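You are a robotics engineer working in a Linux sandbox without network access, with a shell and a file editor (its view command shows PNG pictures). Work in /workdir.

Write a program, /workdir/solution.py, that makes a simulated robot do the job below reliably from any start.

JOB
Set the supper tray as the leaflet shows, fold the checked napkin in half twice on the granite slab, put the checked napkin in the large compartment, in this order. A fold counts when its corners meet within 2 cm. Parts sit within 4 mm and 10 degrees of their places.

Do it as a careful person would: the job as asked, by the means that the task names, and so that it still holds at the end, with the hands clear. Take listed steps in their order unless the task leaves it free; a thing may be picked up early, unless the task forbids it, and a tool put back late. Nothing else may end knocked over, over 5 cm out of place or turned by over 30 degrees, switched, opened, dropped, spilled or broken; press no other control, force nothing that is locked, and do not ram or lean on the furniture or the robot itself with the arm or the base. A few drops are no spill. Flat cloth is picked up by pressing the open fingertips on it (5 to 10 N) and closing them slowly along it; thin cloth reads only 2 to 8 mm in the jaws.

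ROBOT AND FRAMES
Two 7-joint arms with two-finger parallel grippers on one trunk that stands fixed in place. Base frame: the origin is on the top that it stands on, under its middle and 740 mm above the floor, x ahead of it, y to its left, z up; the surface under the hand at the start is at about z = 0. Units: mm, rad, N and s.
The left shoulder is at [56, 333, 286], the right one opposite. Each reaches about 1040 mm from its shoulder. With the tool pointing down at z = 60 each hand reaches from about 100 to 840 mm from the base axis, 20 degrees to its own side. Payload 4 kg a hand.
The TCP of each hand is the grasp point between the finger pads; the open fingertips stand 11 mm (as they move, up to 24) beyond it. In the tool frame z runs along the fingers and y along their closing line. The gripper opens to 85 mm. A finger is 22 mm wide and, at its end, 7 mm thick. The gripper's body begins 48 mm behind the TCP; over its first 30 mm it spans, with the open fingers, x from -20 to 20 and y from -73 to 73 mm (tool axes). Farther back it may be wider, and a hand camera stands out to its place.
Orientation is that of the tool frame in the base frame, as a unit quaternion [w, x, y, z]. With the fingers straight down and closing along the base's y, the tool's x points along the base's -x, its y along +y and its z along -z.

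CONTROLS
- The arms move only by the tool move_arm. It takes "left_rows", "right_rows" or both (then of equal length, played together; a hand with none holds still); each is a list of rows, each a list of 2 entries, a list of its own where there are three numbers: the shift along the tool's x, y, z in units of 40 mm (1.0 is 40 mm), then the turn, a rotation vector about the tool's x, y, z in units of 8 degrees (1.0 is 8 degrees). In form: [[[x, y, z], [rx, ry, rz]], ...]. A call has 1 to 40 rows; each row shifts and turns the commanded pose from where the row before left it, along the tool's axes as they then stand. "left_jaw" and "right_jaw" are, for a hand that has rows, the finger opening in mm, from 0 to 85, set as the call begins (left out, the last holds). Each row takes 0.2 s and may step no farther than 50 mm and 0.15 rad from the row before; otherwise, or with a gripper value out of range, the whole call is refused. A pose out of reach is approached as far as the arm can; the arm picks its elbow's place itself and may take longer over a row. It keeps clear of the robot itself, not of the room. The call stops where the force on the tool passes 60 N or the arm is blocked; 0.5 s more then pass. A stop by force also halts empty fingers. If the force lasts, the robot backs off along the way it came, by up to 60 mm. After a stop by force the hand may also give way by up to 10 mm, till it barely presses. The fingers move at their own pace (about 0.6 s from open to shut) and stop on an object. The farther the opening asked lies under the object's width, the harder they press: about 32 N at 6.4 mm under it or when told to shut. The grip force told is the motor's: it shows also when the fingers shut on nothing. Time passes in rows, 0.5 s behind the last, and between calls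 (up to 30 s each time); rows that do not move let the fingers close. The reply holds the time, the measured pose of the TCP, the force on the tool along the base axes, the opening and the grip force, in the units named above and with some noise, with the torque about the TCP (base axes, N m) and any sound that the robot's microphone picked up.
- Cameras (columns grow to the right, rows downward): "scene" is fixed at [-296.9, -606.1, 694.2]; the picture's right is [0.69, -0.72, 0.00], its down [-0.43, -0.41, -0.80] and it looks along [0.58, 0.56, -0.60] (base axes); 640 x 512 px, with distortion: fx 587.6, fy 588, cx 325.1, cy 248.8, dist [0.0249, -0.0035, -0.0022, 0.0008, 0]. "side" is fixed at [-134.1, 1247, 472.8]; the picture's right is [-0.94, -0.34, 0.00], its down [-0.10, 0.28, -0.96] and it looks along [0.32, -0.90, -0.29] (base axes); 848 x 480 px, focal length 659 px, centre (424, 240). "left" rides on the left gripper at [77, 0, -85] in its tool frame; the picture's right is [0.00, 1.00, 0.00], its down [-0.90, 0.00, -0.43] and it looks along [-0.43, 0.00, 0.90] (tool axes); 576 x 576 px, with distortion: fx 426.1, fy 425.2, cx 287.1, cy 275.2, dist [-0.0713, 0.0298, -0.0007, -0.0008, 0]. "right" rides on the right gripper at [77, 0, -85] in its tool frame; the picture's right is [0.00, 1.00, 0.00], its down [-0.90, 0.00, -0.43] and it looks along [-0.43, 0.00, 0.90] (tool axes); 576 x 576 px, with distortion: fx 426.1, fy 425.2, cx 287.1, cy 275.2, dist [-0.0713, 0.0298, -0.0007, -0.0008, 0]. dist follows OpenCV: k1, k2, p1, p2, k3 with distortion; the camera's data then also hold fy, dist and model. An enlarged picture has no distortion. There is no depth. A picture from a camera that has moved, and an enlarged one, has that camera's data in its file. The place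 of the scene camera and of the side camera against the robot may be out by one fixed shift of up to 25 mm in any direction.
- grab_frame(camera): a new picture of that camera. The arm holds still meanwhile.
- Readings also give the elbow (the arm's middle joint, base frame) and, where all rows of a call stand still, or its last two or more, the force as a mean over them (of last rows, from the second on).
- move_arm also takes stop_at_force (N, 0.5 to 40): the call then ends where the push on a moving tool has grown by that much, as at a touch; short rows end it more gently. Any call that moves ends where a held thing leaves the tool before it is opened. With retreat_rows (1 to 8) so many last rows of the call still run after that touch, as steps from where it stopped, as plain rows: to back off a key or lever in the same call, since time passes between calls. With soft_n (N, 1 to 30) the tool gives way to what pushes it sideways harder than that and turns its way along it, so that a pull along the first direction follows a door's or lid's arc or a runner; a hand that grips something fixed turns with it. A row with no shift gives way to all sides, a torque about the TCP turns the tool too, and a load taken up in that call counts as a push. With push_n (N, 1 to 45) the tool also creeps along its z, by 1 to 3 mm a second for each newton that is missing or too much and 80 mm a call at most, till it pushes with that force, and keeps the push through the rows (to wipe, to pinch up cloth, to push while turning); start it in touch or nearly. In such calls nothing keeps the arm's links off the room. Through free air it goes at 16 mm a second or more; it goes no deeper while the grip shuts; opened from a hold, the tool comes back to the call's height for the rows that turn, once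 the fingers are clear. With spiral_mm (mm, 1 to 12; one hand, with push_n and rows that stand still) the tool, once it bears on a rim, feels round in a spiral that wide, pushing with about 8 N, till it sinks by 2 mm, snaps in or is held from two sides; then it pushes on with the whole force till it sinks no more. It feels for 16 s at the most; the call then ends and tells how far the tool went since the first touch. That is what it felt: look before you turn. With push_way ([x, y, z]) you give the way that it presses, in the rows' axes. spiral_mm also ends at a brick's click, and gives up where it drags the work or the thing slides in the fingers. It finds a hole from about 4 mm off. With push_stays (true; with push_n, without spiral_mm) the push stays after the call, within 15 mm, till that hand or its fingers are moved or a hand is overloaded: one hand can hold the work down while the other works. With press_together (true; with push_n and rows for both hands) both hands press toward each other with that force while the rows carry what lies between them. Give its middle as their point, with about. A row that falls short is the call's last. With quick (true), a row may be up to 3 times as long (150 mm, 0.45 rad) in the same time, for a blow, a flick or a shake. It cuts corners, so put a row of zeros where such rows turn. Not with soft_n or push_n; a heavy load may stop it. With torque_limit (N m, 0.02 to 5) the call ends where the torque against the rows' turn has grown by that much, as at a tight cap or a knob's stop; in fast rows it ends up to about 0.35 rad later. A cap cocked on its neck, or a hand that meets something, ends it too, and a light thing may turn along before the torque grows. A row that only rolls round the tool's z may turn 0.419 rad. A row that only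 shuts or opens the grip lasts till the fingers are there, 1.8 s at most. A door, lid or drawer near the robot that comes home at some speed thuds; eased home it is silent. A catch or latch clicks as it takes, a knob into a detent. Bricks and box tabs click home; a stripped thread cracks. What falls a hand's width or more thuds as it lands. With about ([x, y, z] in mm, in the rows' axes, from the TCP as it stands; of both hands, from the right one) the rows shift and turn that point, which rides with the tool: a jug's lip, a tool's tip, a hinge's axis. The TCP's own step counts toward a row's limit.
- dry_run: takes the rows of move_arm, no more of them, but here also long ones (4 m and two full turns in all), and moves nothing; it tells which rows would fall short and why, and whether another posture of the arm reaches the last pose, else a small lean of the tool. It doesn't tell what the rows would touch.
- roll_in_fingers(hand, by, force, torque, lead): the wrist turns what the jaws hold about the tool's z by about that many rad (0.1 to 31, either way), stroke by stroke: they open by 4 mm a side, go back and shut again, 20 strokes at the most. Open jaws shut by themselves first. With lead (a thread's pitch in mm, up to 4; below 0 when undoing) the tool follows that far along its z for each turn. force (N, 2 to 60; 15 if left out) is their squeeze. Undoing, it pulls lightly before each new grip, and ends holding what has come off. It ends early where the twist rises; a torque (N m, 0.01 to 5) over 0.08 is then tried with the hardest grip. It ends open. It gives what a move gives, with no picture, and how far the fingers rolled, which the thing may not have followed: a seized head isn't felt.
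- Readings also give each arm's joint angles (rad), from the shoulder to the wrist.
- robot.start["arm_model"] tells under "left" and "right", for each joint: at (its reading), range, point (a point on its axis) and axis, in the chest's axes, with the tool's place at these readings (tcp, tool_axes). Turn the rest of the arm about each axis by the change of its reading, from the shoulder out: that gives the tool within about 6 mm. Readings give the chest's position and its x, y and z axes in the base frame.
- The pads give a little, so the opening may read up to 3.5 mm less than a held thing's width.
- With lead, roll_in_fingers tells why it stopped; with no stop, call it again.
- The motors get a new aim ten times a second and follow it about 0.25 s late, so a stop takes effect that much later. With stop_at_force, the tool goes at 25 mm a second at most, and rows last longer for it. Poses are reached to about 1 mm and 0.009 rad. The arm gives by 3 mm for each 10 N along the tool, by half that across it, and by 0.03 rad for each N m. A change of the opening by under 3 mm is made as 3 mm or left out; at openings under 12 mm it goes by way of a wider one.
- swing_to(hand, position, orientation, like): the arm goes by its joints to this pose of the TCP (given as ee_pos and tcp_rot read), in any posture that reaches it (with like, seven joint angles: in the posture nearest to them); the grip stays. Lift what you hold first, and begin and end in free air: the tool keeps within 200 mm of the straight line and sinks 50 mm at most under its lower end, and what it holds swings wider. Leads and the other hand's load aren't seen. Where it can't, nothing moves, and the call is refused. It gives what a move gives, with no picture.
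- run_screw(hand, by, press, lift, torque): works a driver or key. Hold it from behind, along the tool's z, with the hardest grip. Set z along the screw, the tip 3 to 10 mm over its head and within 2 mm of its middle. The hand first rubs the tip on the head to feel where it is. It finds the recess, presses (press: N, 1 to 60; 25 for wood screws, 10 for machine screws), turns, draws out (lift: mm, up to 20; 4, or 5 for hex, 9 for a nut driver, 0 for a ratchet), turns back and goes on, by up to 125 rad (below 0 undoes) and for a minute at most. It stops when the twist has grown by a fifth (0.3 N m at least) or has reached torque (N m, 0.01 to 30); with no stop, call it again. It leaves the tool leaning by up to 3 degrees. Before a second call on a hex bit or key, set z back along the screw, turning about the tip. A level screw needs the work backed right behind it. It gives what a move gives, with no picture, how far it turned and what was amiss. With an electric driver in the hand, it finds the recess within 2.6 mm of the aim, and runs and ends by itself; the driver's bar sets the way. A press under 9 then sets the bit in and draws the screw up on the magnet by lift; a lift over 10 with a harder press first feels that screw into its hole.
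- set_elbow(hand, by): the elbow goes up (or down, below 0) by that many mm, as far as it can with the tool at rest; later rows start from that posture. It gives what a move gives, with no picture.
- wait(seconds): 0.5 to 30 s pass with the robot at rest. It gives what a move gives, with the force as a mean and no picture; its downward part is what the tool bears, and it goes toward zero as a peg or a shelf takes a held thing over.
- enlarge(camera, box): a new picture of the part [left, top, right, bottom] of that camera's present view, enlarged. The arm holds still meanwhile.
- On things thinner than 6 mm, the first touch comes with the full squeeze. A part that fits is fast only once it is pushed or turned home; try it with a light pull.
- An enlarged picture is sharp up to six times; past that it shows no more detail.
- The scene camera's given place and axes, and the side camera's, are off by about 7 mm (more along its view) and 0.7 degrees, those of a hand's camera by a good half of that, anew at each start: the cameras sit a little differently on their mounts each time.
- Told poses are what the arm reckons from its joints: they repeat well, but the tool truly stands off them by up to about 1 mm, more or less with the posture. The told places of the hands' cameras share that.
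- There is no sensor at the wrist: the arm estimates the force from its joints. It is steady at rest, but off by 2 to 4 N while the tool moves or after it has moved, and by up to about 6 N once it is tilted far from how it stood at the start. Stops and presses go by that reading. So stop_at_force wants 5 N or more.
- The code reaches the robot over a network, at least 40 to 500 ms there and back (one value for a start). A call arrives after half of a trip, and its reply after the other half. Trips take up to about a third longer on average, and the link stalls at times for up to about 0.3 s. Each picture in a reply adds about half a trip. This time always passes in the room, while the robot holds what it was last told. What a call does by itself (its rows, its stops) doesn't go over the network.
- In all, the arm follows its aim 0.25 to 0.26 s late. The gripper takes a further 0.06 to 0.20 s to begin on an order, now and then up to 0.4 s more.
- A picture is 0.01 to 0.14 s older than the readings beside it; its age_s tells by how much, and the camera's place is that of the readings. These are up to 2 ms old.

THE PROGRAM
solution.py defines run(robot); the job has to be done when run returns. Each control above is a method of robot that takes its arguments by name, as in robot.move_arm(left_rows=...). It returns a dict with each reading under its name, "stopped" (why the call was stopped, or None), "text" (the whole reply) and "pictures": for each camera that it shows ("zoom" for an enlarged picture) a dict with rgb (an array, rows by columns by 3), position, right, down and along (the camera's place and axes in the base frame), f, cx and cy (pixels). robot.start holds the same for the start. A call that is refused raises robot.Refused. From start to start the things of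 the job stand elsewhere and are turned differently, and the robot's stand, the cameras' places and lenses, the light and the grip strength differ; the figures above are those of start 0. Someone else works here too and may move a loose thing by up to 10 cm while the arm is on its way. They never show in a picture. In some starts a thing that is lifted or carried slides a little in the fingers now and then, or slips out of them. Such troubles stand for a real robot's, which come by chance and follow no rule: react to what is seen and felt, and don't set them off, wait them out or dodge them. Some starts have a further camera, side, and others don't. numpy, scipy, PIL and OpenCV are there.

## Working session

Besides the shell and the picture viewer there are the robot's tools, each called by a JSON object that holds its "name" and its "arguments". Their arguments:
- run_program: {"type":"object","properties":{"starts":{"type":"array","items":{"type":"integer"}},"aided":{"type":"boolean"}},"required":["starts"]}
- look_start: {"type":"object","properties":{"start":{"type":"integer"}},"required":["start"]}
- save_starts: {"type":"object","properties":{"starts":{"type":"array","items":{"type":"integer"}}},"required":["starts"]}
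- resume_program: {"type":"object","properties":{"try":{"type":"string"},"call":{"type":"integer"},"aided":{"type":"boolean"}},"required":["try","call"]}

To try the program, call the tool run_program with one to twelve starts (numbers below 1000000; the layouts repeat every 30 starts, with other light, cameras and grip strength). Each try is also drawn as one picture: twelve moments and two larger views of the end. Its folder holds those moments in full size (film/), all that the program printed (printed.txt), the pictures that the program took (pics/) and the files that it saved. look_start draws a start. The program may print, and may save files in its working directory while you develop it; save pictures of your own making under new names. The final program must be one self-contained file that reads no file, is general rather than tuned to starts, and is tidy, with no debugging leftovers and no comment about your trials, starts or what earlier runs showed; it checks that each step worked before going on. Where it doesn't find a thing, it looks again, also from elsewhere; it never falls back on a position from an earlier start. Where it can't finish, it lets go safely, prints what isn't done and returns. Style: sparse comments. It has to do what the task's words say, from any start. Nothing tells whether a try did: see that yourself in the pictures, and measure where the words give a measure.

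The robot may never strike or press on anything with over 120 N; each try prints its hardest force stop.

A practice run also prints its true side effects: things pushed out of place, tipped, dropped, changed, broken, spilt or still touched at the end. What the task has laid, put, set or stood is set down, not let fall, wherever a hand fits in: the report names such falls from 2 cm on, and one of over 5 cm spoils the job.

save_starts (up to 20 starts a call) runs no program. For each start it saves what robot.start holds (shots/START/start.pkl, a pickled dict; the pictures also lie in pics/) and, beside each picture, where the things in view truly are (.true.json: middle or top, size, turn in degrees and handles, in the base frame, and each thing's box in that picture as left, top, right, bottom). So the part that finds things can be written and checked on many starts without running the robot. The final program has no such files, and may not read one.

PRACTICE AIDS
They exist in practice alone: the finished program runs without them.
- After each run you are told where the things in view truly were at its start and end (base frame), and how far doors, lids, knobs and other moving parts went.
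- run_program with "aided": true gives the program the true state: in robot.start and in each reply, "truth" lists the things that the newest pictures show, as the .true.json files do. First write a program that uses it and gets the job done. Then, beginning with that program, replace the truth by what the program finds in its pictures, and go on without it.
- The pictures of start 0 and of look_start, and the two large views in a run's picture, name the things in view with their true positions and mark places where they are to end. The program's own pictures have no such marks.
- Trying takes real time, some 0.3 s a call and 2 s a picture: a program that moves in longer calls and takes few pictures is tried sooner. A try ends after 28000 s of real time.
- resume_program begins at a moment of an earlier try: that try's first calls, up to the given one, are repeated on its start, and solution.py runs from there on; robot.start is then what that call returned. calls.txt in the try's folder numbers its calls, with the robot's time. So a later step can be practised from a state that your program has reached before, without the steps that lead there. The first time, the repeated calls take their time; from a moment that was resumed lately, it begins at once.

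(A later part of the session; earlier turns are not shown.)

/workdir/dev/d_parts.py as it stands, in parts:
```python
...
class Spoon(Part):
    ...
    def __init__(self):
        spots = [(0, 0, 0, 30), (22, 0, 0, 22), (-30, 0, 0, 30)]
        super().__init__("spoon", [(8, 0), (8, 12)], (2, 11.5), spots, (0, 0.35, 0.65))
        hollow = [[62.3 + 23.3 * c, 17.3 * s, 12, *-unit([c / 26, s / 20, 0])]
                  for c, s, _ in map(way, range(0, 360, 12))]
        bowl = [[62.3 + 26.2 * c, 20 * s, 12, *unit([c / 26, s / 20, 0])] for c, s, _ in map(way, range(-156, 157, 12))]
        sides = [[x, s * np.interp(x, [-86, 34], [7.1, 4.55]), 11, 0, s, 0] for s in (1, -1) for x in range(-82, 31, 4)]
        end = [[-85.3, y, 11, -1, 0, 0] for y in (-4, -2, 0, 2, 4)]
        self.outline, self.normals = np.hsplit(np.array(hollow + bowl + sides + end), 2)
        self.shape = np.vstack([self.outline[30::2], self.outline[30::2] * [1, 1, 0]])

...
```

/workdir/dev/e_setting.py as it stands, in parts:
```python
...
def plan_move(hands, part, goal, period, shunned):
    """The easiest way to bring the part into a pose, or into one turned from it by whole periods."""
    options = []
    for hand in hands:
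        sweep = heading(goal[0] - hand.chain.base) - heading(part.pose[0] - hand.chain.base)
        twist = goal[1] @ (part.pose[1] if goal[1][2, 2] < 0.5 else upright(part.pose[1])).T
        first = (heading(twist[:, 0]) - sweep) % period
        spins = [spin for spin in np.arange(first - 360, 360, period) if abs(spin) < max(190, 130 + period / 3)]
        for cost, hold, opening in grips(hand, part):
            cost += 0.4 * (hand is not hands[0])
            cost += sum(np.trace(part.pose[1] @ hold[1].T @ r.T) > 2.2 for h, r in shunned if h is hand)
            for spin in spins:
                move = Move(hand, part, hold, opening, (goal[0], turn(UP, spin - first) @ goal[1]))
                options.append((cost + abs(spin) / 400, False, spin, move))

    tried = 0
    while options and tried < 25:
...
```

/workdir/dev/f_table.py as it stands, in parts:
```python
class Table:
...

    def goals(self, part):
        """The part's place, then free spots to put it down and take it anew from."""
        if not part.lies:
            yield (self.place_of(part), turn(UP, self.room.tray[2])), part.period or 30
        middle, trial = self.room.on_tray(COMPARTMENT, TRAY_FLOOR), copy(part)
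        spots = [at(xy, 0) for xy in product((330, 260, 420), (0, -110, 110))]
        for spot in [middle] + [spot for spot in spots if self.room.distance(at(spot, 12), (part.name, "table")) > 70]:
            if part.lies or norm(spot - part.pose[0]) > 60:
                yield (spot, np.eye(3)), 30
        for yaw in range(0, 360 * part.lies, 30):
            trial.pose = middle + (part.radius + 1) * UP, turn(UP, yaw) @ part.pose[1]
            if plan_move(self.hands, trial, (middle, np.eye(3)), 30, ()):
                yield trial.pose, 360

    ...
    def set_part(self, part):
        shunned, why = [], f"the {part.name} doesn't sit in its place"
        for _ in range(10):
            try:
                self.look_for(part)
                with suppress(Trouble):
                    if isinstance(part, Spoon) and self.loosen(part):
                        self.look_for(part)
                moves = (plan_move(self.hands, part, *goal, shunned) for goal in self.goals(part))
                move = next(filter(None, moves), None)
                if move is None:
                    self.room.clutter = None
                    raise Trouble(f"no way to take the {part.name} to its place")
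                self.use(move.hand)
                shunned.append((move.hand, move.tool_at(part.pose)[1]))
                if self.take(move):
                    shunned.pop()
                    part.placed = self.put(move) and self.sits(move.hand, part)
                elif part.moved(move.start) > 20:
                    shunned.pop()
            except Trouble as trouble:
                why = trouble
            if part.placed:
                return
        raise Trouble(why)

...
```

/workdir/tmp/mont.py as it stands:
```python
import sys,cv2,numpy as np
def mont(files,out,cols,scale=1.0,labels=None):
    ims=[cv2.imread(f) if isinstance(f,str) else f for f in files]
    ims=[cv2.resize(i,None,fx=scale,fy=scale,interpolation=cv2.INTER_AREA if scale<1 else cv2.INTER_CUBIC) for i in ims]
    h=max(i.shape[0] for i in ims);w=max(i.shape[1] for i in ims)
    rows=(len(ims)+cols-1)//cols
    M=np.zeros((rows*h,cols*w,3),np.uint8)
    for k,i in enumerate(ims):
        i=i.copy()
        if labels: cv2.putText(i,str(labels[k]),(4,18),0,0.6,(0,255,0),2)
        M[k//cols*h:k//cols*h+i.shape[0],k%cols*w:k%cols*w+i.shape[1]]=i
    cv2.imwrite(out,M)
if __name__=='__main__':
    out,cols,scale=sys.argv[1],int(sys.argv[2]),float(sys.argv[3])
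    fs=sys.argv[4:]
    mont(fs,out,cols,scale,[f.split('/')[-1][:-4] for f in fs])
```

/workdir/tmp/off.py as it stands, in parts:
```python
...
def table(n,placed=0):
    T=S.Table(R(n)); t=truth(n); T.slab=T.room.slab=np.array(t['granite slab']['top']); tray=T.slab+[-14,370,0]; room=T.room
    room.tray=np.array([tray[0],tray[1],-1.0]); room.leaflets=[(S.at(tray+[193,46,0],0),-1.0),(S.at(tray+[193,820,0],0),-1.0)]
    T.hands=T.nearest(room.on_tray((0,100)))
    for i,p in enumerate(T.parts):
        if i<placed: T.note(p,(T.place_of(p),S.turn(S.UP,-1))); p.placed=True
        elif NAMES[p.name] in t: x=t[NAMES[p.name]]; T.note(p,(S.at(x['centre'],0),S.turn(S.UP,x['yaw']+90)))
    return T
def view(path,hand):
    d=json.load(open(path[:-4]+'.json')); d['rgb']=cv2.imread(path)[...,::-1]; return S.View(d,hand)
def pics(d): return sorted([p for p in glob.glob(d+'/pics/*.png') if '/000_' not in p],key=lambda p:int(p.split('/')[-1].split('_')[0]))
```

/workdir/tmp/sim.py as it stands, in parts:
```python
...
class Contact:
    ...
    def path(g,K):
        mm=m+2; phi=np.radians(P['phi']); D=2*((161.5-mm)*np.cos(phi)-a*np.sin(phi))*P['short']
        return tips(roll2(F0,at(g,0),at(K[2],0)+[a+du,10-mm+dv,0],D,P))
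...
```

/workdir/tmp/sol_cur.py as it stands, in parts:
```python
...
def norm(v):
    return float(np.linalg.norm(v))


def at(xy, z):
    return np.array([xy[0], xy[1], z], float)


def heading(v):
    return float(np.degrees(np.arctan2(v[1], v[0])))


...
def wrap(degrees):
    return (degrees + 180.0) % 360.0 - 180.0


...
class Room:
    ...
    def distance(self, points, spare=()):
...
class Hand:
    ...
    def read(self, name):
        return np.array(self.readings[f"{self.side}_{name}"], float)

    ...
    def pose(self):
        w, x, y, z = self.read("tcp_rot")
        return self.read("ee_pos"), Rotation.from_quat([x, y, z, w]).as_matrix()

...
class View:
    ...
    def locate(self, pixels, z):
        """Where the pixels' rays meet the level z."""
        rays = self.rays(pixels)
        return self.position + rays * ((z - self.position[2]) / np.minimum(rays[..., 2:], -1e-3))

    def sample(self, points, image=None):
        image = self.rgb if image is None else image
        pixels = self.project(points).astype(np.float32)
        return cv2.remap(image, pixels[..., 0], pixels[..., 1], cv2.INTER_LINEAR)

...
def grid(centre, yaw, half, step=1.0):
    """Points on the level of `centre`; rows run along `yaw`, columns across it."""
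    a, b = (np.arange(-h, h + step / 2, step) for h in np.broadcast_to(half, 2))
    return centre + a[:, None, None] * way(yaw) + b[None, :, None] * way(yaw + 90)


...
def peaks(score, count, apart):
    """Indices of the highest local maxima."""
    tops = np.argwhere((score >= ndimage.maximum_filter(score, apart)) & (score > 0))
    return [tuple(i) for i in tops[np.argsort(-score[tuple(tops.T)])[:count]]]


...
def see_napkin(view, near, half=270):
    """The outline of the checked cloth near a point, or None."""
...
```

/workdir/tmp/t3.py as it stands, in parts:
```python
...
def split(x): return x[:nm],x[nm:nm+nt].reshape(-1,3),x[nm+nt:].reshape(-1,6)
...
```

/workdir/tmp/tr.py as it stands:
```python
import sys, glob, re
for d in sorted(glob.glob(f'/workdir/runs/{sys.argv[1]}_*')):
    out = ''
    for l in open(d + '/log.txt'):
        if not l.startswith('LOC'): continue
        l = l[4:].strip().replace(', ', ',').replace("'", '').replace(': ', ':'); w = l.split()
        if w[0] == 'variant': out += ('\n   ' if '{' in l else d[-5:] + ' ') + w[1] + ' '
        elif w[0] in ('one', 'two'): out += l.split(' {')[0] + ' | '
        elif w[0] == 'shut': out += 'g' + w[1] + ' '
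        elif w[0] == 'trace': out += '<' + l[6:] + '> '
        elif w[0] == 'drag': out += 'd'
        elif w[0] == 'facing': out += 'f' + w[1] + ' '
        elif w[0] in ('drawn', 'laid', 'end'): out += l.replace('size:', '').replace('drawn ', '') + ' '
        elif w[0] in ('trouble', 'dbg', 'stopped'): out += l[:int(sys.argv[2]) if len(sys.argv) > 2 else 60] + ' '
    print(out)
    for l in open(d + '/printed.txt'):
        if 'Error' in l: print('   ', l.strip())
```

View /workdir/tmp/m1.png

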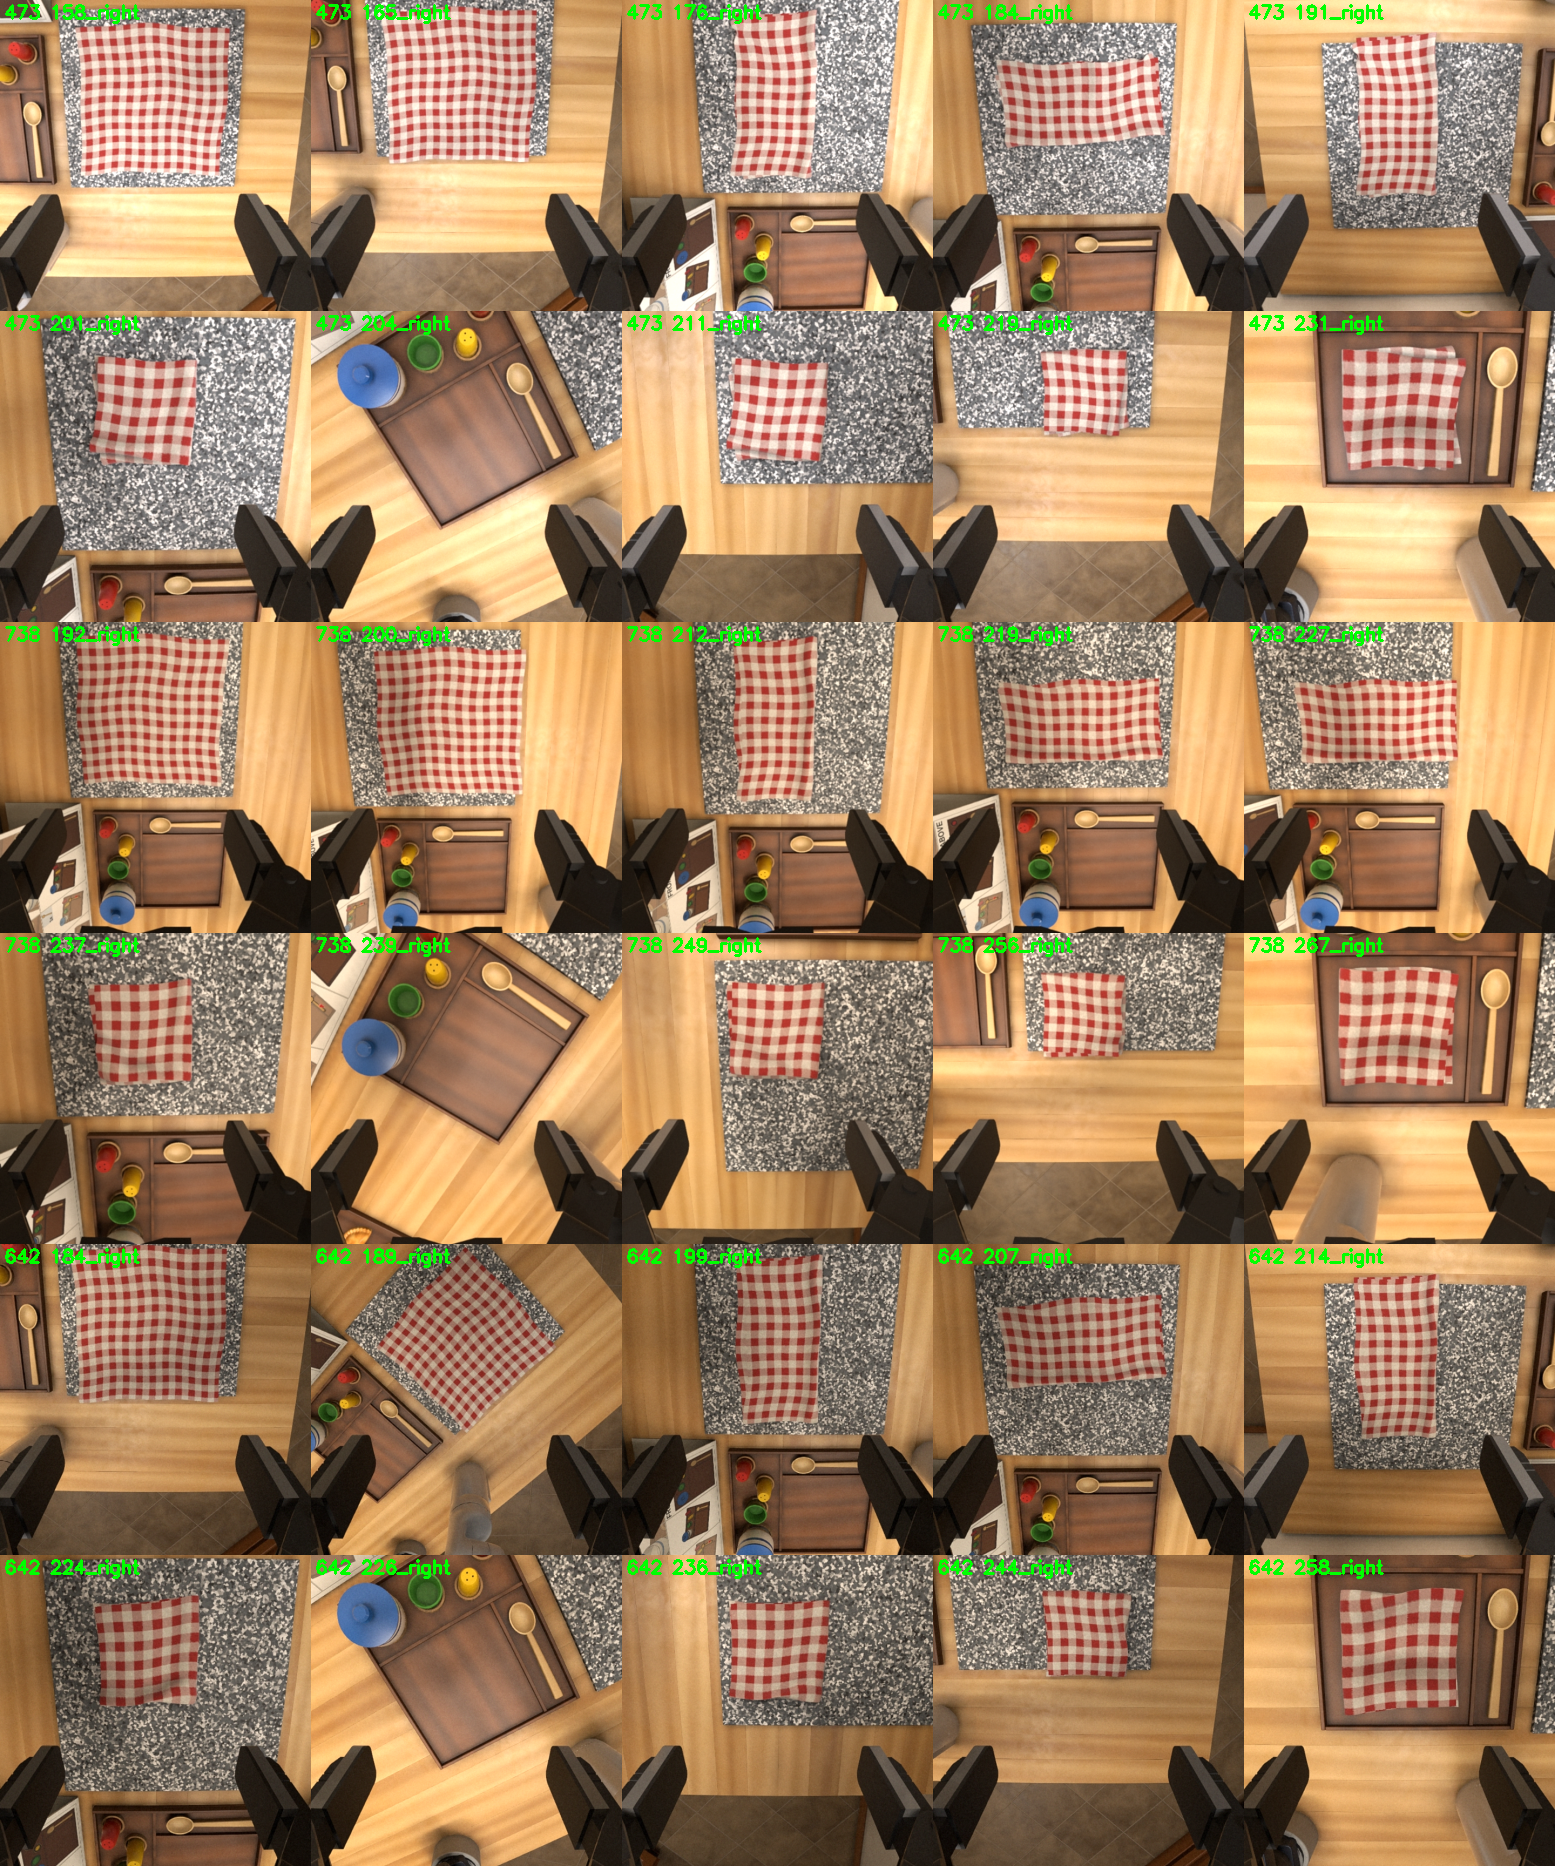

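```bash
cd /workdir && cat tmp/tr.sh; for r in 061 064 065 066; do echo "== $r"; bash tmp/tr.sh $r | cut -c1-260; done; cat dev/w0.py
```

```text
python /workdir/tmp/tr.py $1 | sed 's/{jut:\([0-9.]*\),true:/\1/g; s/{off://; s/yaw://; s/stopped stopped in row . (right hand):the held thing left th /!/g'
== 061
g1.7 one [-1,4] [8,3] t27 | g2.0 two [1,1] [7,-3] [3,6] sp 10 t55 | f-91 g2.8 end [3,-6] [5,-15] [10,-3] sp 16 t39 [-15,-1],ext:94,[158,159]} 
dbg right clear [79,78,78,78,78,79] strain [0.57,1.13,1.13,1 dbg right clear [79,78,78,78,78,79] strain [0.52,0.97,0.97,0 trouble in loosen the arm cant reach there dbg right clear [79,78,78,78,78,79] strain [0.58,1.1,1.1,1.1 dbg right clear [79,78,78,78,78,79
g1.6 one [1,5] [5,4] t26 | g2.1 two [8,6] [1,-3] [-6,2] sp 15 t37 | f-91 g3.2 end [-7,-2] [2,-2] [6,-7] sp 14 t38 [6,0],ext:86,[159,158]} 
g1.7 one [-4,6] [1,5] t26 | g2.1 two [-3,5] [4,9] [-2,9] sp 10 t32 | f-91 g2.7 end [3,-4] [-2,-10] [2,-10] sp 10 t48 [12,1],ext:95,[155,160]} 
g1.6 one [-3,7] [-2,7] t26 | g1.9 two [-4,4] [3,8] [-4,5] sp 9 t32 | f-90 g2.9 end [3,-4] [-2,-10] [5,-6] sp 10 t28 [10,1],ext:92,[159,159]} 
g1.7 one [-4,5] [1,4] t26 | g2.1 two [6,7] [0,6] [-5,7] sp 11 t33 | f-90 g2.7 end [-5,-8] [-4,-11] [2,-10] sp 12 t26 [13,-4],ext:91,[156,158]} 
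g1.6 one [-2,3] [8,2] t26 | g2.1 two [1,4] [4,3] [1,11] sp 11 t31 | f-90 g2.8 end [0,-6] [-4,-9] [-1,-16] sp 16 t29 [7,2],ext:93,[157,160]} 
g1.8 one [-3,0] [13,-2] t27 | g2.1 two [12,3] [11,-2] [7,11] sp 14 t35 | f-91 g2.8 end [5,-13] [2,-14] [16,-9] sp 18 t60 [-15,0],ext:96,[152,161]} 
g1.5 one [-3,4] [8,1] t27 | g2.0 two [1,1] [7,-8] [4,2] sp 11 t64 | f-90 g2.8 end [3,-6] [-1,-16] [6,-7] sp 16 t30 [-14,-2],ext:104,[154,160]} 
stopped stopped in row 3 (left hand):it sank and bears again g1.5 one [-3,2] [8,1] t26 | g2.0 two [1,4] [3,7] [0,15] sp 15 t32 | f-91 g3.2 end [-1,-5] [-4,-9] [1,-18] sp 18 t28 [6,-1],ext:87,[158,159]} 
g1.5 one [1,2] [13,1] t27 | g1.9 two [9,0] [9,1] [6,15] sp 16 t34 | f-90 g3.0 end [2,-8] [4,-9] [16,-3] sp 16 t28 [-12,0],ext:105,[160,162]} 
g1.5 one [-3,5] [2,4] t26 | g2.0 two [-2,5] [4,9] [-2,10] sp 10 t32 | f-90 g2.7 end [1,-5] [-4,-11] [1,-11] sp 12 t37 [6,1],ext:85,[161,159]} 
== 064
15840 0 g1.6 one [-3,7] [-1,6] t26 | g2.4 g2.4 g2.4 two [0,-4] [-13,-19] [-20,-20] sp 28 t34 | 
   {inset:68,deep:14} [0,2] [14,16] [23,16] sp 28 t34 {jut:13.3} f-92 g2.8 <10/7/7/19 10/6/7/18 11/7/8/17> laid [0,-1] [12,11] [22,9] sp 25 t39 [-2,-8],4,[158,162],FLAP:1} 
15872 2 g1.6 one [0,4] [7,2] t26 | g1.9 two [8,4] [-5,-8] [-10,-1] sp 19 t36 | !
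   {inset:68,deep:20,ct:8} [-7,-4] [7,5] [13,-2] sp 20 t33 {jut:13.3} f-91 g3.1 <5/5/18/13 5/5/16/13 13/5/9/13> laid [-4,-2] [10,3] [15,-5] sp 19 t34 [-2,-6],-1,[160,160]} 
   {inset:68,deep:20,ct:8} [-2,-2] [12,3] [17,-5] sp 19 t33 {jut:11.5} f-91 g1.9 [-2,-1] [11,2] [16,-5] sp 18 t33 {jut:13.9} f-91 g3.1 <7/7/14/12 7/6/10/13 12/4/14/11> laid [0,-1] [14,0] [18,-5] sp 19 t34 [-1,-4],-1,[160,159]} 
   {inset:68,deep:20,ct:8} [0,-3] [14,-1] [18,-7] sp 19 t34 {jut:13.7} f-91 g2.9 <7/5/16/10 6/6/22/10 8/6/12/14> laid [2,-2] [17,-1] [21,-5] sp 22 t24 [-1,-5],-1,[160,158]} 
15913 13 g1.7 one [-3,2] [10,0] t26 | g1.9 two [2,6] [1,6] [-2,15] sp 15 t34 | 
   {inset:58,deep:20} ![-3,-7] [-3,-7] [0,-16] sp 16 t33 {jut:12.5} f-90 g3.1 <3/6/11/11 4/7/11/11 0/2/9/12> laid [-3,-7] [-4,-9] [0,-18] sp 18 t33 [-5,-7],1,[158,161]} 
   {inset:58,deep:20} [-3,-8] [-4,-9] [0,-19] sp 19 t33 {jut:13.7} f-90 g3.1 <4/6/12/10 4/6/12/10 1/1/10/13> laid [-3,-8] [-4,-10] [-1,-18] sp 18 t43 [-10,-3],3,[160,153],FLAP:1} 
15937 7 g1.6 one [-6,3] [4,1] t26 | g1.9 two [-1,8] [3,6] [-2,7] sp 8 t31 | 
   {inset:68,deep:20,L:1} [2,-9] [-2,-6] [3,-7] sp 9 t31 {jut:11.6} f-91 g2.9 <0/3/10/16 0/2/10/16 1/2/8/5> laid [1,-8] [-3,-8] [1,-9] sp 9 t29 [-6,2],3,[158,159]} 
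   {inset:68,deep:20,L:1} [1,-9] [-3,-9] [1,-10] sp 10 t27 {jut:13.7} f-91 g2.9 <1/0/9/9 1/0/8/9 0/1/10/14> laid [-1,-10] [-3,-10] [1,-14] sp 14 t31 [-8,-11],2,[161,159]} 
   {inset:68,deep:20,L:1} [-1,-9] [-3,-9] [1,-13] sp 13 t25 {jut:12.5} f-90 g2.9 <9/10/17/11 7/8/13/10 0/3/10/6> laid [0,-8] [-2,-9] [2,-12] sp 12 t23 [-4,-2],0,[159,160]} 
15983 23 g1.8 one [-5,8] [-3,6] t25 | g2.1 two [-1,8] [-3,3] [-10,-2] sp 13 t35 | 
   {inset:68,deep:14} [2,-6] [5,-1] [12,3] sp 13 t34 {jut:14.2} f-91 g3.1 <6/2/9/12 7/2/9/12 6/3/4/14> laid [1,-7] [3,-4] [11,1] sp 13 t37 [-3,-1],-1,[159,161]} 
   {inset:68,deep:14} [1,-7] [2,-4] [11,1] sp 13 t36 {jut:11.7} f-91 g3.1 <6/2/8/16 7/2/7/13 6/3/5/16> laid [1,-8] [1,-4] [9,0] sp 11 t36 [0,-5],0,[159,160]} 
   {inset:68,deep:14} [0,-8] [1,-4] [9,1] sp 13 t36 {jut:12.2} f-91 g3.1 <6/2/5/13 5/3/5/13 7/7/8/15> laid [1,-9] [1,-6] [9,0] sp 12 t35 [1,-4],-1,[159,160]} 
16001 11 g1.5 one [-5,4] [2,4] t26 | g2.1 two [-3,5] [4,0] [-3,0] sp 9 t29 | 
   {inset:68,deep:20,ct:8} [3,-5] [-3,1] [4,1] sp 8 t28 {jut:11.8} f-91 g2.7 <6/3/6/58 8/5/8/55 2/4/5/67> laid [4,-6] [-3,-3] [43,-59] sp 73 t26 [-7,3],2,[162,161]} 
16028 8 g1.6 one [-7,2] [6,0] t26 | g2.0 two [1,8] [1,4] [-4,6] sp 8 t31 | 
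   {inset:58,deep:20} [-1,-7] [-1,-2] [4,-5] sp 7 t31 {jut:12.1} f-91 g2.7 <5/9/34/51 6/10/39/51 1/2/7/112> laid [-1,-9] [-2,-7] [73,-95] sp 120 t26 [-8,9],2,[158,159]} 
16070 20 g1.6 one [0,6] [5,5] t26 | !g1.9 two [-2,2] [-8,-3] [-13,1] sp 13 t33 | !
   {inset:68,deep:20,L:1} [3,-2] [9,3] [14,-1] sp 14 t34 {jut:11.7} f-91 g3.2 <3/3/8/8 3/4/9/7 3/4/8/10> laid [3,-2] [8,2] [13,-3] sp 13 t27 [-8,-5],-1,[160,162]} 
   {inset:68,deep:20,L:1} [3,-2] [8,1] [13,-3] sp 13 t27 {jut:13.0} f-91 g3.2 <3/3/9/10 3/3/7/9 3/2/6/12> laid [2,-4] [5,-1] [10,-4] sp 11 t26 [-6,-5],1,[159,161]} 
   {inset:68,deep:20,L:1} [2,-4] [5,-1] [10,-4] sp 11 t26 {jut:11.8} f-91 g3.2 <3/2/8/9 7/7/12/15 2/2/4/11> laid [1,-4] [3,-2] [8,-4] sp 9 t25 [-6,-1],0,[160,161]} 
16081 1 g1.5 one [-7,3] [7,0] t27 | g1.9 two [1,7] [4,-9] [4,-2] sp 16 t61 | 
   {inset:68,deep:14} [-1,-8] [-3,8] [-3,2] sp 16 t43 {jut:13.8} f179 g3.0 <7/7/8/4 7/7/8/4 6/7/6/8> laid [0,-7] [-2,8] [0,0] sp 15 t44 [2,11],-1,[161,159]} 
   {inset:68,deep:14} [-1,-7] [-5,6] [-2,-1] sp 14 t34 {jut:12.5} f179 g3.0 <4/8/5/14 3/8/5/18 6/7/5/11> laid [-1,-7] [-6,5] [-2,-1] sp 13 t44 [6,7],0,[162,160]} 
   {inset:68,deep:14} [-1,-7] [-7,5] [-2,-1] sp 13 t42 {jut:12.7} f-91 g3.0 <7/5/3/5 9/11/16/9 4/7/6/16> laid [7,-1] [2,-10] [3,-2] sp 10 t43 [3,7],1,[162,160]} 
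16135 25 g1.5 one [-2,5] [4,4] t26 | g2.0 two [-1,5] [-1,4] [-7,6] sp 9 t32 | 
   {inset:68,deep:20,ct:8} [1,-5] [1,-5] [7,-7] sp 10 t33 {jut:11.5} f-91 g3.3 <2/2/7/5 2/1/7/6 0/1/8/9> laid [-1,-7] [-2,-9] [3,-11] sp 11 t27 [-4,-3],2,[161,158]} 
   {inset:68,deep:20,ct:8} [-1,-7] [-2,-9] [3,-11] sp 11 t27 {jut:12.8} f-91 g3.3 <1/1/10/5 1/1/10/5 1/1/11/8> laid [0,-8] [-1,-10] [3,-12] sp 12 t28 [-5,-3],1,[158,161]} 
   {inset:68,deep:20,ct:8} [1,-7] [0,-10] [4,-11] sp 12 t28 {jut:11.1} f-91 g2.9 <1/1/10/4 1/1/9/5 1/1/11/9> laid [-1,-9] [-2,-12] [2,-12] sp 12 t26 [-5,-2],0,[160,159]} 
16144 4 g1.6 one [-6,3] [6,0] t26 | g1.9 two [1,6] [4,-11] [3,-4] sp 17 t48 | 
   {inset:58,deep:20} [-1,-6] [-2,11] [-2,4] sp 17 t35 {jut:13.2} f179 g2.8 <10/11/12/8 10/11/12/8 8/11/8/14> laid [-1,-5] [-5,11] [-4,4] sp 16 t48 [-12,1],4,[159,140],FLAP:1} 
16175 5 g1.5 one [-3,1] [12,0] t27 | g1.9 two [7,4] [5,-9] [5,3] sp 13 t48 | 
   {inset:68,deep:20,L:1} [-7,-3] [-5,9] [-5,-3] sp 12 t47 {jut:11.8} f179 g3.7 [-6,-3] [-5,10] [-5,-5] sp 15 t46 {jut:12.9} f179 g3.7 ![-6,-3] [-5,9] [-5,-7] sp 16 t46 {jut:8.9} f179 g3.7 trouble no grip 
== 065
16200 0 g1.5 one [-4,5] [2,3] t26 | g1.9 two [-1,5] [-2,4] [-8,5] sp 9 t34 | f-91 g3.0 end [2,-6] [2,-7] [67,-74] sp 100 t24 [3,2],ext:88,[157,160]} 
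16232 2 g1.5 one [-6,2] [7,1] t26 | g2.0 two [2,7] [1,4] [-2,10] sp 10 t31 | f-90 g2.7 end [-3,-8] [-2,-8] [58,-79] sp 99 t25 [13,5],ext:93,[157,160]} 
16268 8 g1.5 one [-2,7] [0,6] t26 | g2.0 two [-2,3] [2,2] [-5,1] sp 7 t30 | !f-91 g2.8 end [4,-3] [-1,-6] [62,-75] sp 97 t25 [6,8],ext:91,[159,159]} 
16301 11 g1.4 one [-3,5] [2,4] t26 | g2.2 two [4,4] [2,-1] [-4,1] sp 9 t32 | f-91 g3.2 end [-3,-24] [-13,-47] [0,-69] sp 69 t35 [9,-3],ext:96,[157,158]} 
16333 13 g1.5 one [-5,3] [4,2] t26 | g2.1 two [11,14] [2,8] [-1,12] sp 18 t32 | f-91 g2.7 end [-5,-8] [0,-10] [44,-65] sp 78 t29 [4,5],ext:88,[160,158]} 
16369 19 g1.6 one [-3,3] [10,0] t26 | g2.0 two [2,4] [2,4] [-1,13] sp 13 t32 | f-90 g2.8 end [-2,-6] [-2,-8] [3,-17] sp 17 t30 [-7,4],ext:90,[158,160]} 
16401 21 g1.6 one [-6,1] [9,-1] t26 | g1.9 two [2,8] [2,5] [-2,11] sp 11 t32 | f-91 g2.9 end [1,-7] [2,-5] [5,-12] sp 13 t26 [3,4],ext:90,[157,160]} 
16417 7 g1.6 one [-1,2] [10,0] t26 | g2.0 two [1,3] [3,3] [0,14] sp 14 t31 | f-90 g3.2 end [-2,-6] [-4,-8] [0,-18] sp 18 t29 [1,6],ext:88,[158,162]} 
16441 1 g1.7 one [-1,6] [6,3] t26 | g2.0 two [1,2] [4,-6] [-1,1] sp 9 t65 | f-91 g2.9 end [2,-1] [-1,-6] [9,5] sp 15 t42 [7,-5],ext:88,[159,160]} 
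16473 3 g1.7 one [-2,4] [5,3] t25 | g2.0 two [1,2] [2,-8] [-2,-2] sp 10 t38 | f-90 g2.9 end [1,2] [-3,-4] [3,2] sp 8 t31 [6,-6],ext:94,[161,161]} 
16504 4 g1.6 one [-6,5] [0,3] t25 | g1.9 two [0,6] [4,-2] [0,0] sp 9 t49 | f-90 g2.9 end [6,0] [2,-6] [6,1] sp 8 t32 [5,-6],ext:87,[160,157]} 
16536 6 g1.6 one [-6,4] [6,1] t26 | g1.9 two [4,5] [1,-10] [0,-3] sp 15 t52 | f-91 g3.2 end [9,-4] [1,-7] [8,-5] sp 10 t34 [8,-5],ext:89,[159,160]} 
== 066
16560 0 g1.7 one [3,9] [3,8] t26 | g2.0 two [-4,-3] [0,-7] [-9,-6] sp 11 t31 | 
   {} [4,2] [1,6] [10,4] sp 11 t30 {jut:12.1} f-91 g3.2 <0/3/3/10 1/4/4/9 3/4/8/22 3/3/6/13 6/6/8/15> 
16592 2 g1.7 one [-4,3] [4,3] t26 | g2.0 two [5,7] [3,-1] [-1,2] sp 9 t33 | 
   {short:18} [-6,-7] [-3,1] [1,-3] sp 9 t30 {jut:11.2} f-91 g2.9 <6/4/2/5 5/8/8/64 7/10/14/52 5/11/17/59 9/10/21/48> 
16628 8 g1.6 one [-2,7] [0,6] t26 | g1.9 two [0,5] [-1,5] [-8,5] sp 9 t33 | 
   {jut:16,deep:4} [-1,-5] [1,-5] [7,-5] sp 9 t33 {jut:14.6} f-90 g2.9 <2/0/8/10 1/0/8/14 4/3/10/24 3/2/10/26 2/1/6/32> 
16661 11 g1.7 one [-3,6] [3,4] t26 | !g2.1 two [-2,6] [3,6] [-3,7] sp 8 t31 | 
   {short:18,jut:14,deep:6,L:2} [2,-6] [-2,-6] [4,-7] sp 8 t31 {jut:13.4} f-91 g3.1 <1/2/5/8 8/10/25/18 4/5/27/22 12/8/26/23 13/8/26/28> 
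16693 13 g1.6 one [-1,6] [7,3] t26 | g2.5 g1.9 two [3,1] [1,4] [-3,13] sp 13 t35 | 
   {} ![-4,-4] [-2,-9] [1,-17] sp 17 t35 {jut:13.1} f-91 g3.1 <3/3/9/12 3/4/10/11 4/4/10/11 4/4/12/12 3/2/8/11> 
16729 19 g1.7 one [-2,8] [2,5] t26 | g2.0 two [0,5] [-1,3] [-7,4] sp 8 t32 | 
   {short:18} [-1,-6] [1,-3] [6,-5] sp 8 t33 {jut:12.5} f-91 g2.9 <1/1/7/7 1/0/7/7 2/1/11/15 1/1/9/16 4/3/12/16> 
16761 21 g1.5 one [-4,4] [5,3] t26 | g2.0 two [0,5] [0,5] [-6,8] sp 10 t33 | 
   {jut:16,deep:4} [-1,-6] [-1,-6] [5,-9] sp 10 t33 {jut:15.1} f-91 g2.7 <13/18/17/69 14/17/17/120 17/17/19/191 15/19/17/226 13/26/13/231> 
16777 7 g1.6 one [-3,5] [3,4] t26 | g2.1 two [-3,5] [7,5] [1,5] sp 10 t28 | 
   {short:18,jut:14,deep:6,L:2} [4,-4] [-6,-4] [0,-4] sp 10 t28 {jut:14.3} f-90 g2.8 <2/5/6/6 4/6/7/9 2/5/5/4 6/6/8/9 5/4/3/12> 
16801 1 g1.5 one [-3,6] [5,3] t26 | g2.0 two [0,4] [1,-4] [-2,2] sp 8 t37 | 
   {} [-1,-3] [-1,5] [1,-1] sp 8 t33 {jut:12.5} f-91 g2.7 <2/6/4/7 1/6/3/6 2/5/13/6 2/6/18/7 2/4/23/7> 
16845 15 g1.5 one [1,7] [2,7] t26 | g2.1 two [2,1] [-3,-4] [-9,-2] sp 11 t37 | 
   {short:18} [-2,-2] [3,2] [10,0] sp 12 t32 {jut:13.2} f-91 g3.3 <3/1/3/9 4/2/4/9 2/2/23/10 2/2/25/8 5/5/33/9> 
16878 18 g1.7 one [2,5] [7,5] t26 | g2.0 two [0,-3] [-5,-6] [-11,0] sp 11 t33 | 
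   {jut:16,deep:4} [0,3] [5,6] [11,-1] sp 12 t32 {jut:15.5} f-91 g10.6 [-6,-8] [-5,-8] [7,-16] sp 17 t31 {jut:16.0} f-91 g3.3 <7/3/30/10 7/4/34/11 5/3/37/12 6/3/39/11 6/3/33/11> 
16907 17 g1.6 one [-1,5] [6,4] t26 | g1.9 two [2,3] [2,-4] [-2,3] sp 8 t34 | 
   {short:18,jut:14,deep:6,L:2} [-3,-4] [-2,2] [2,-4] sp 7 t28 {jut:12.8} f-91 g3.2 <4/3/3/8 5/6/17/20 7/7/24/27 11/9/25/26 9/8/17/36> 

def setup2(robot):
    for x in robot.start['truth']: TRUTH[x['name']] = x
    T = Table(robot); T.slab = T.room.slab = np.array(TRUTH['granite slab']['top']); tray = T.slab + [-14, 370, 0]; room = T.room
    room.tray = np.array([tray[0], tray[1], -1.0]); room.leaflets = [(at(tray + [193, 46, 0], 0), -1.0), (at(tray + [193, 820, 0], 0), -1.0)]
    for p in T.parts:
        if NAMES[p.name] in TRUTH: T.note(p, tpose(p.name))
    return T
def spread(): return int(round(max(norm((a - b)[:2]) for a, b in combinations(own(), 2))))
ri = lambda x: np.round(x).astype(int).tolist()
def _note(N, tag, **k):
    if 'checked napkin' not in TRUTH: log('LOC', tag, k); return
    C = own(); v, w = N.inward, N.aside
    if not hasattr(N, 'order'):
        o = sorted(range(4), key=lambda i: C[i] @ v); N.order = sorted(o[:2], key=lambda i: C[i] @ w) + sorted(o[2:], key=lambda i: C[i] @ w)
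    K1, K2, K3, K4 = C[N.order] @ np.array([v, w]).T
    if tag == 'end': k['off'] = ri((at(TRUTH['checked napkin']['centre'], 0) - N.room.on_tray(COMPARTMENT))[:2]); k['ext'] = ri(np.abs((N.outline.corners - N.room.on_tray(COMPARTMENT)) @ turn(UP, N.room.tray[2]))[:, :2].max())
    if tag in ('two', 'end') and see_flap(N.view, N.outline) is not None: k['FLAP'] = 1
    if tag in ('one', 'two', 'end'): k['size'] = ri(N.outline.size)
    one = spread() > 150
    log('LOC', tag, *(() if tag == 'flat' else (ri(K1 - K3), ri(K2 - K4)) if one else (ri(K1 - K3), ri(K2 - K3), ri(K4 - K3), 'sp', spread())), 't%d' % TRUTH['checked napkin']['top_z'], k or '')
    rec(tag, K=C[N.order], **k)
_expect = Napkin.expect
def _expect2(N, *sides):
    N.count = getattr(N, 'count', 0) + 1
    if N.count > 1: _note(N, ('one', 'two', 'end')[min(N.count, 4) - 2])
    return _expect(N, *sides)
Napkin.expect = _expect2
_survey = Napkin.survey
def _survey2(N):
    _survey(N); _note(N, 'flat', hand=N.hand.side, front=bool(N.in_front))
Napkin.survey = _survey2
_look = Napkin.look
def _look2(N, near, dist=470):
    N.table.use(N.hand); TAG[0] = {380: 'two', 330: 'end'}.get(dist, 'flat' if N.level == CLOTH else 'one'); r = _look(N, near, dist); TAG[0] = ''; return r
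Napkin.look = _look2
_carry = Napkin.carry
INCARRY = [False]
def _carry2(N, *a, **k):
    INCARRY[0] = True
    try: return _carry(N, *a, **k)
    finally: INCARRY[0] = False
Napkin.carry = _carry2
_stay = Hand.stay
def _stay2(H, count=1, **k):
    r = _stay(H, count, **k)
    if INCARRY[0] and k.get('jaw') == 0: log('LOC shut', H.gap)
    return r
Hand.stay = _stay2
_easiest = Hand.easiest
def _e(H, options, gap, spare=(), margin=4.0):
    r = _easiest(H, options, gap, spare, margin)
    if r is None and len(options) < 9:
        for o in options[:1] + options[-1:]: log('LOC dbg', H.side, 'clear', [round(H.room.clearance([p], gap, spare)) for p in o[1]], 'strain', [round(H.chain.plan(o[1][:i + 1], H.joints)[1], 2) for i in range(len(o[1]))], o[1][0][0].round())
    if r and 'tray' in spare: log('LOC facing', round(heading(r[1][-1][0] - r[1][-6][0])))
    return r
Hand.easiest = _e
_use0 = Table.use
def _use1(T, hand):
    v = _use0(T, hand)
    if v and hand.wood is None: hand.wood = wood_colour(v)
    return v
Table.use = _use1
```

```bash
cd /workdir && python - <<'EOF'
def sub(f,a,b):
    s=open(f).read(); assert s.count(a)==1,(f,a,s.count(a)); open(f,'w').write(s.replace(a,b))
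sub('dev/e_setting.py',"""        first = (heading(twist[:, 0]) - sweep) % period
        spins = [spin for spin in np.arange(first - 360, 360, period) if abs(spin) < max(190, 130 + period / 3)]
""","""        first = wrap(heading(twist[:, 0]) - sweep)
        spins = [spin for spin in first + np.arange(-360, 361, period) if abs(spin) < max(190, 130 + period / 3)]
""")
sub('dev/d_parts.py',"spots = [(0, 0, 0, 30), (22, 0, 0, 22), (-30, 0, 0, 30)]","spots = [(0, 0, 0, 22), (22, 0, 0, 20), (-30, 0, 0, 23)]")
sub('dev/f_table.py',"""        spots = [at(xy, 0) for xy in product((330, 260, 420), (0, -110, 110))]
        for spot in [middle] + [spot for spot in spots if self.room.distance(at(spot, 12), (part.name, "table")) > 70]:
            if part.lies or norm(spot - part.pose[0]) > 60:
                yield (spot, np.eye(3)), 30
""","""        for spot in [middle] + self.free_spots(part):
            if part.lies or norm(spot - part.pose[0]) > 60:
                yield (spot, np.eye(3)), 30
""")
sub('dev/f_table.py',"""    def goals(self, part):
""","""    def free_spots(self, part):
        \"\"\"The roomiest bare spots of the table between the two arms.\"\"\"
        spots = grid(at((320, 0), 12), 0, (130, 250), 10)
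        room = self.room.distance(spots, (part.name, "table")) * (np.abs(spots - self.room.slab).max(axis=-1) > 260)
        return [at(spots[i], 0) for i in peaks(np.minimum(room, 150) - part.radius - 15, 3, 9)]

    def goals(self, part):
""")
sub('dev/f_table.py',"""                    self.room.clutter = None
""","")
EOF
grep -n "clutter" dev/[a-h]_*.py | cut -c1-150; ls tmp/*.py | tr '\n' ' '
```

```text
dev/a_motion.py:147:        self.tray = self.slab = self.clutter = None
dev/a_motion.py:178:        if self.clutter is not None and "clutter" not in spare:
dev/a_motion.py:179:            corner, step, away = self.clutter
dev/a_motion.py:440:        best = self.easiest(options, jaw, ("table", "clutter", *spare))
dev/b_view.py:227:def spot_clutter(views, room):
dev/b_view.py:232:    odd *= (room.distance(points, ("table", "clutter")) > 30) & (np.linalg.norm(points - room.slab, axis=-1) > 290)
dev/f_table.py:81:        room.clutter = spot_clutter(views, room)
tmp/an19.py tmp/b_new.py tmp/c_base.py tmp/cal.py tmp/cal2.py tmp/cal_an.py tmp/crop.py tmp/fast.py tmp/flips.py tmp/g_napkin_old.py tmp/g_napkin_v2.py tmp/g_napkin_v3.py tmp/g_napkin_v4.py tmp/jit.py tmp/mc.py tmp/mc2.py tmp/mc3.py tmp/mock.py tmp/mont.py tmp/mv.py tmp/o1.py tmp/o2.py tmp/off.py tmp/opt.py tmp/pm.py tmp/pn.py tmp/reach.py tmp/reach2.py tmp/reach3.py tmp/rp.py tmp/rp2.py tmp/runm.py tmp/s1.py tmp/s2.py tmp/s3.py tmp/s4.py tmp/s5.py tmp/sim.py tmp/sl.py tmp/sol_cur.py tmp/t.py tmp/t1.py tmp/t10.py tmp/t11.py tmp/t12.py tmp/t13.py tmp/t14.py tmp/t15.py tmp/t16.py tmp/t17.py tmp/t18.py tmp/t19.py tmp/t2.py tmp/t20.py tmp/t21.py tmp/t22.py tmp/t23.py tmp/t24.py tmp/t25.py tmp/t26.py tmp/t27.py tmp/t28.py tmp/t29.py tmp/t3.py tmp/t30.py tmp/t31.py tmp/t32.py tmp/t33.py tmp/t4.py tmp/t5.py tmp/t6.py tmp/t7.py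 tmp/t8.py tmp/t9.py tmp/tab.py tmp/tagm.py tmp/tr.py tmp/u1.py tmp/u2.py tmp/u3.py tmp/u4.py tmp/u5.py tmp/v1.py tmp/v10.py tmp/v11.py tmp/v12.py tmp/v13.py tmp/v2.py tmp/v3.py tmp/v4.py tmp/v5.py tmp/v6.py tmp/v7.py tmp/v8.py tmp/v9.py tmp/vl.py tmp/vl2.py 
```

```bash
cd /workdir/tmp && cat > pr.py <<'EOF'
"""top-down crops of the napkin: pr.py NNN cols start:i,j,k ..."""
from off import *
from mont import mont
ims=[];lb=[]
for a in sys.argv[3:]:
    s,ks=a.split(':'); d=glob.glob('/workdir/runs/%s_start%s'%(sys.argv[1],s))[0]; P=pics(d); T=table(int(s))
    for k in ks.split(','):
        p=P[int(k)]; H=[h for h in T.hands if p.endswith(h.side+'.png')][0]; v=view(p,H)
        o=S.see_napkin(v,v.locate(v.centre-[0,40],11)); g=S.grid(o.centre,180,115,0.5); im=v.sample(g)[...,::-1].copy(); im=cv2.convertScaleAbs(im,alpha=1.2)
        for c in o.corners: cv2.circle(im,(int((g[0,0,1]-c[1])*2),int((g[0,0,0]-c[0])*2)),4,(255,0,0),-1)
        ims.append(im); lb.append('%s %s %s'%(s[-3:],os.path.basename(p)[:-4],o.size.round()))
mont(ims,'/workdir/tmp/m1.png',int(sys.argv[2]),3.3/int(sys.argv[2]),lb)
EOF
python pr.py 068 4 100473:-5,-3,-2,-1 100738:-5,-3,-2,-1 100642:-5,-3,-2,-1 100704:-5,-3,-2,-1
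```

```text
(no output)
```

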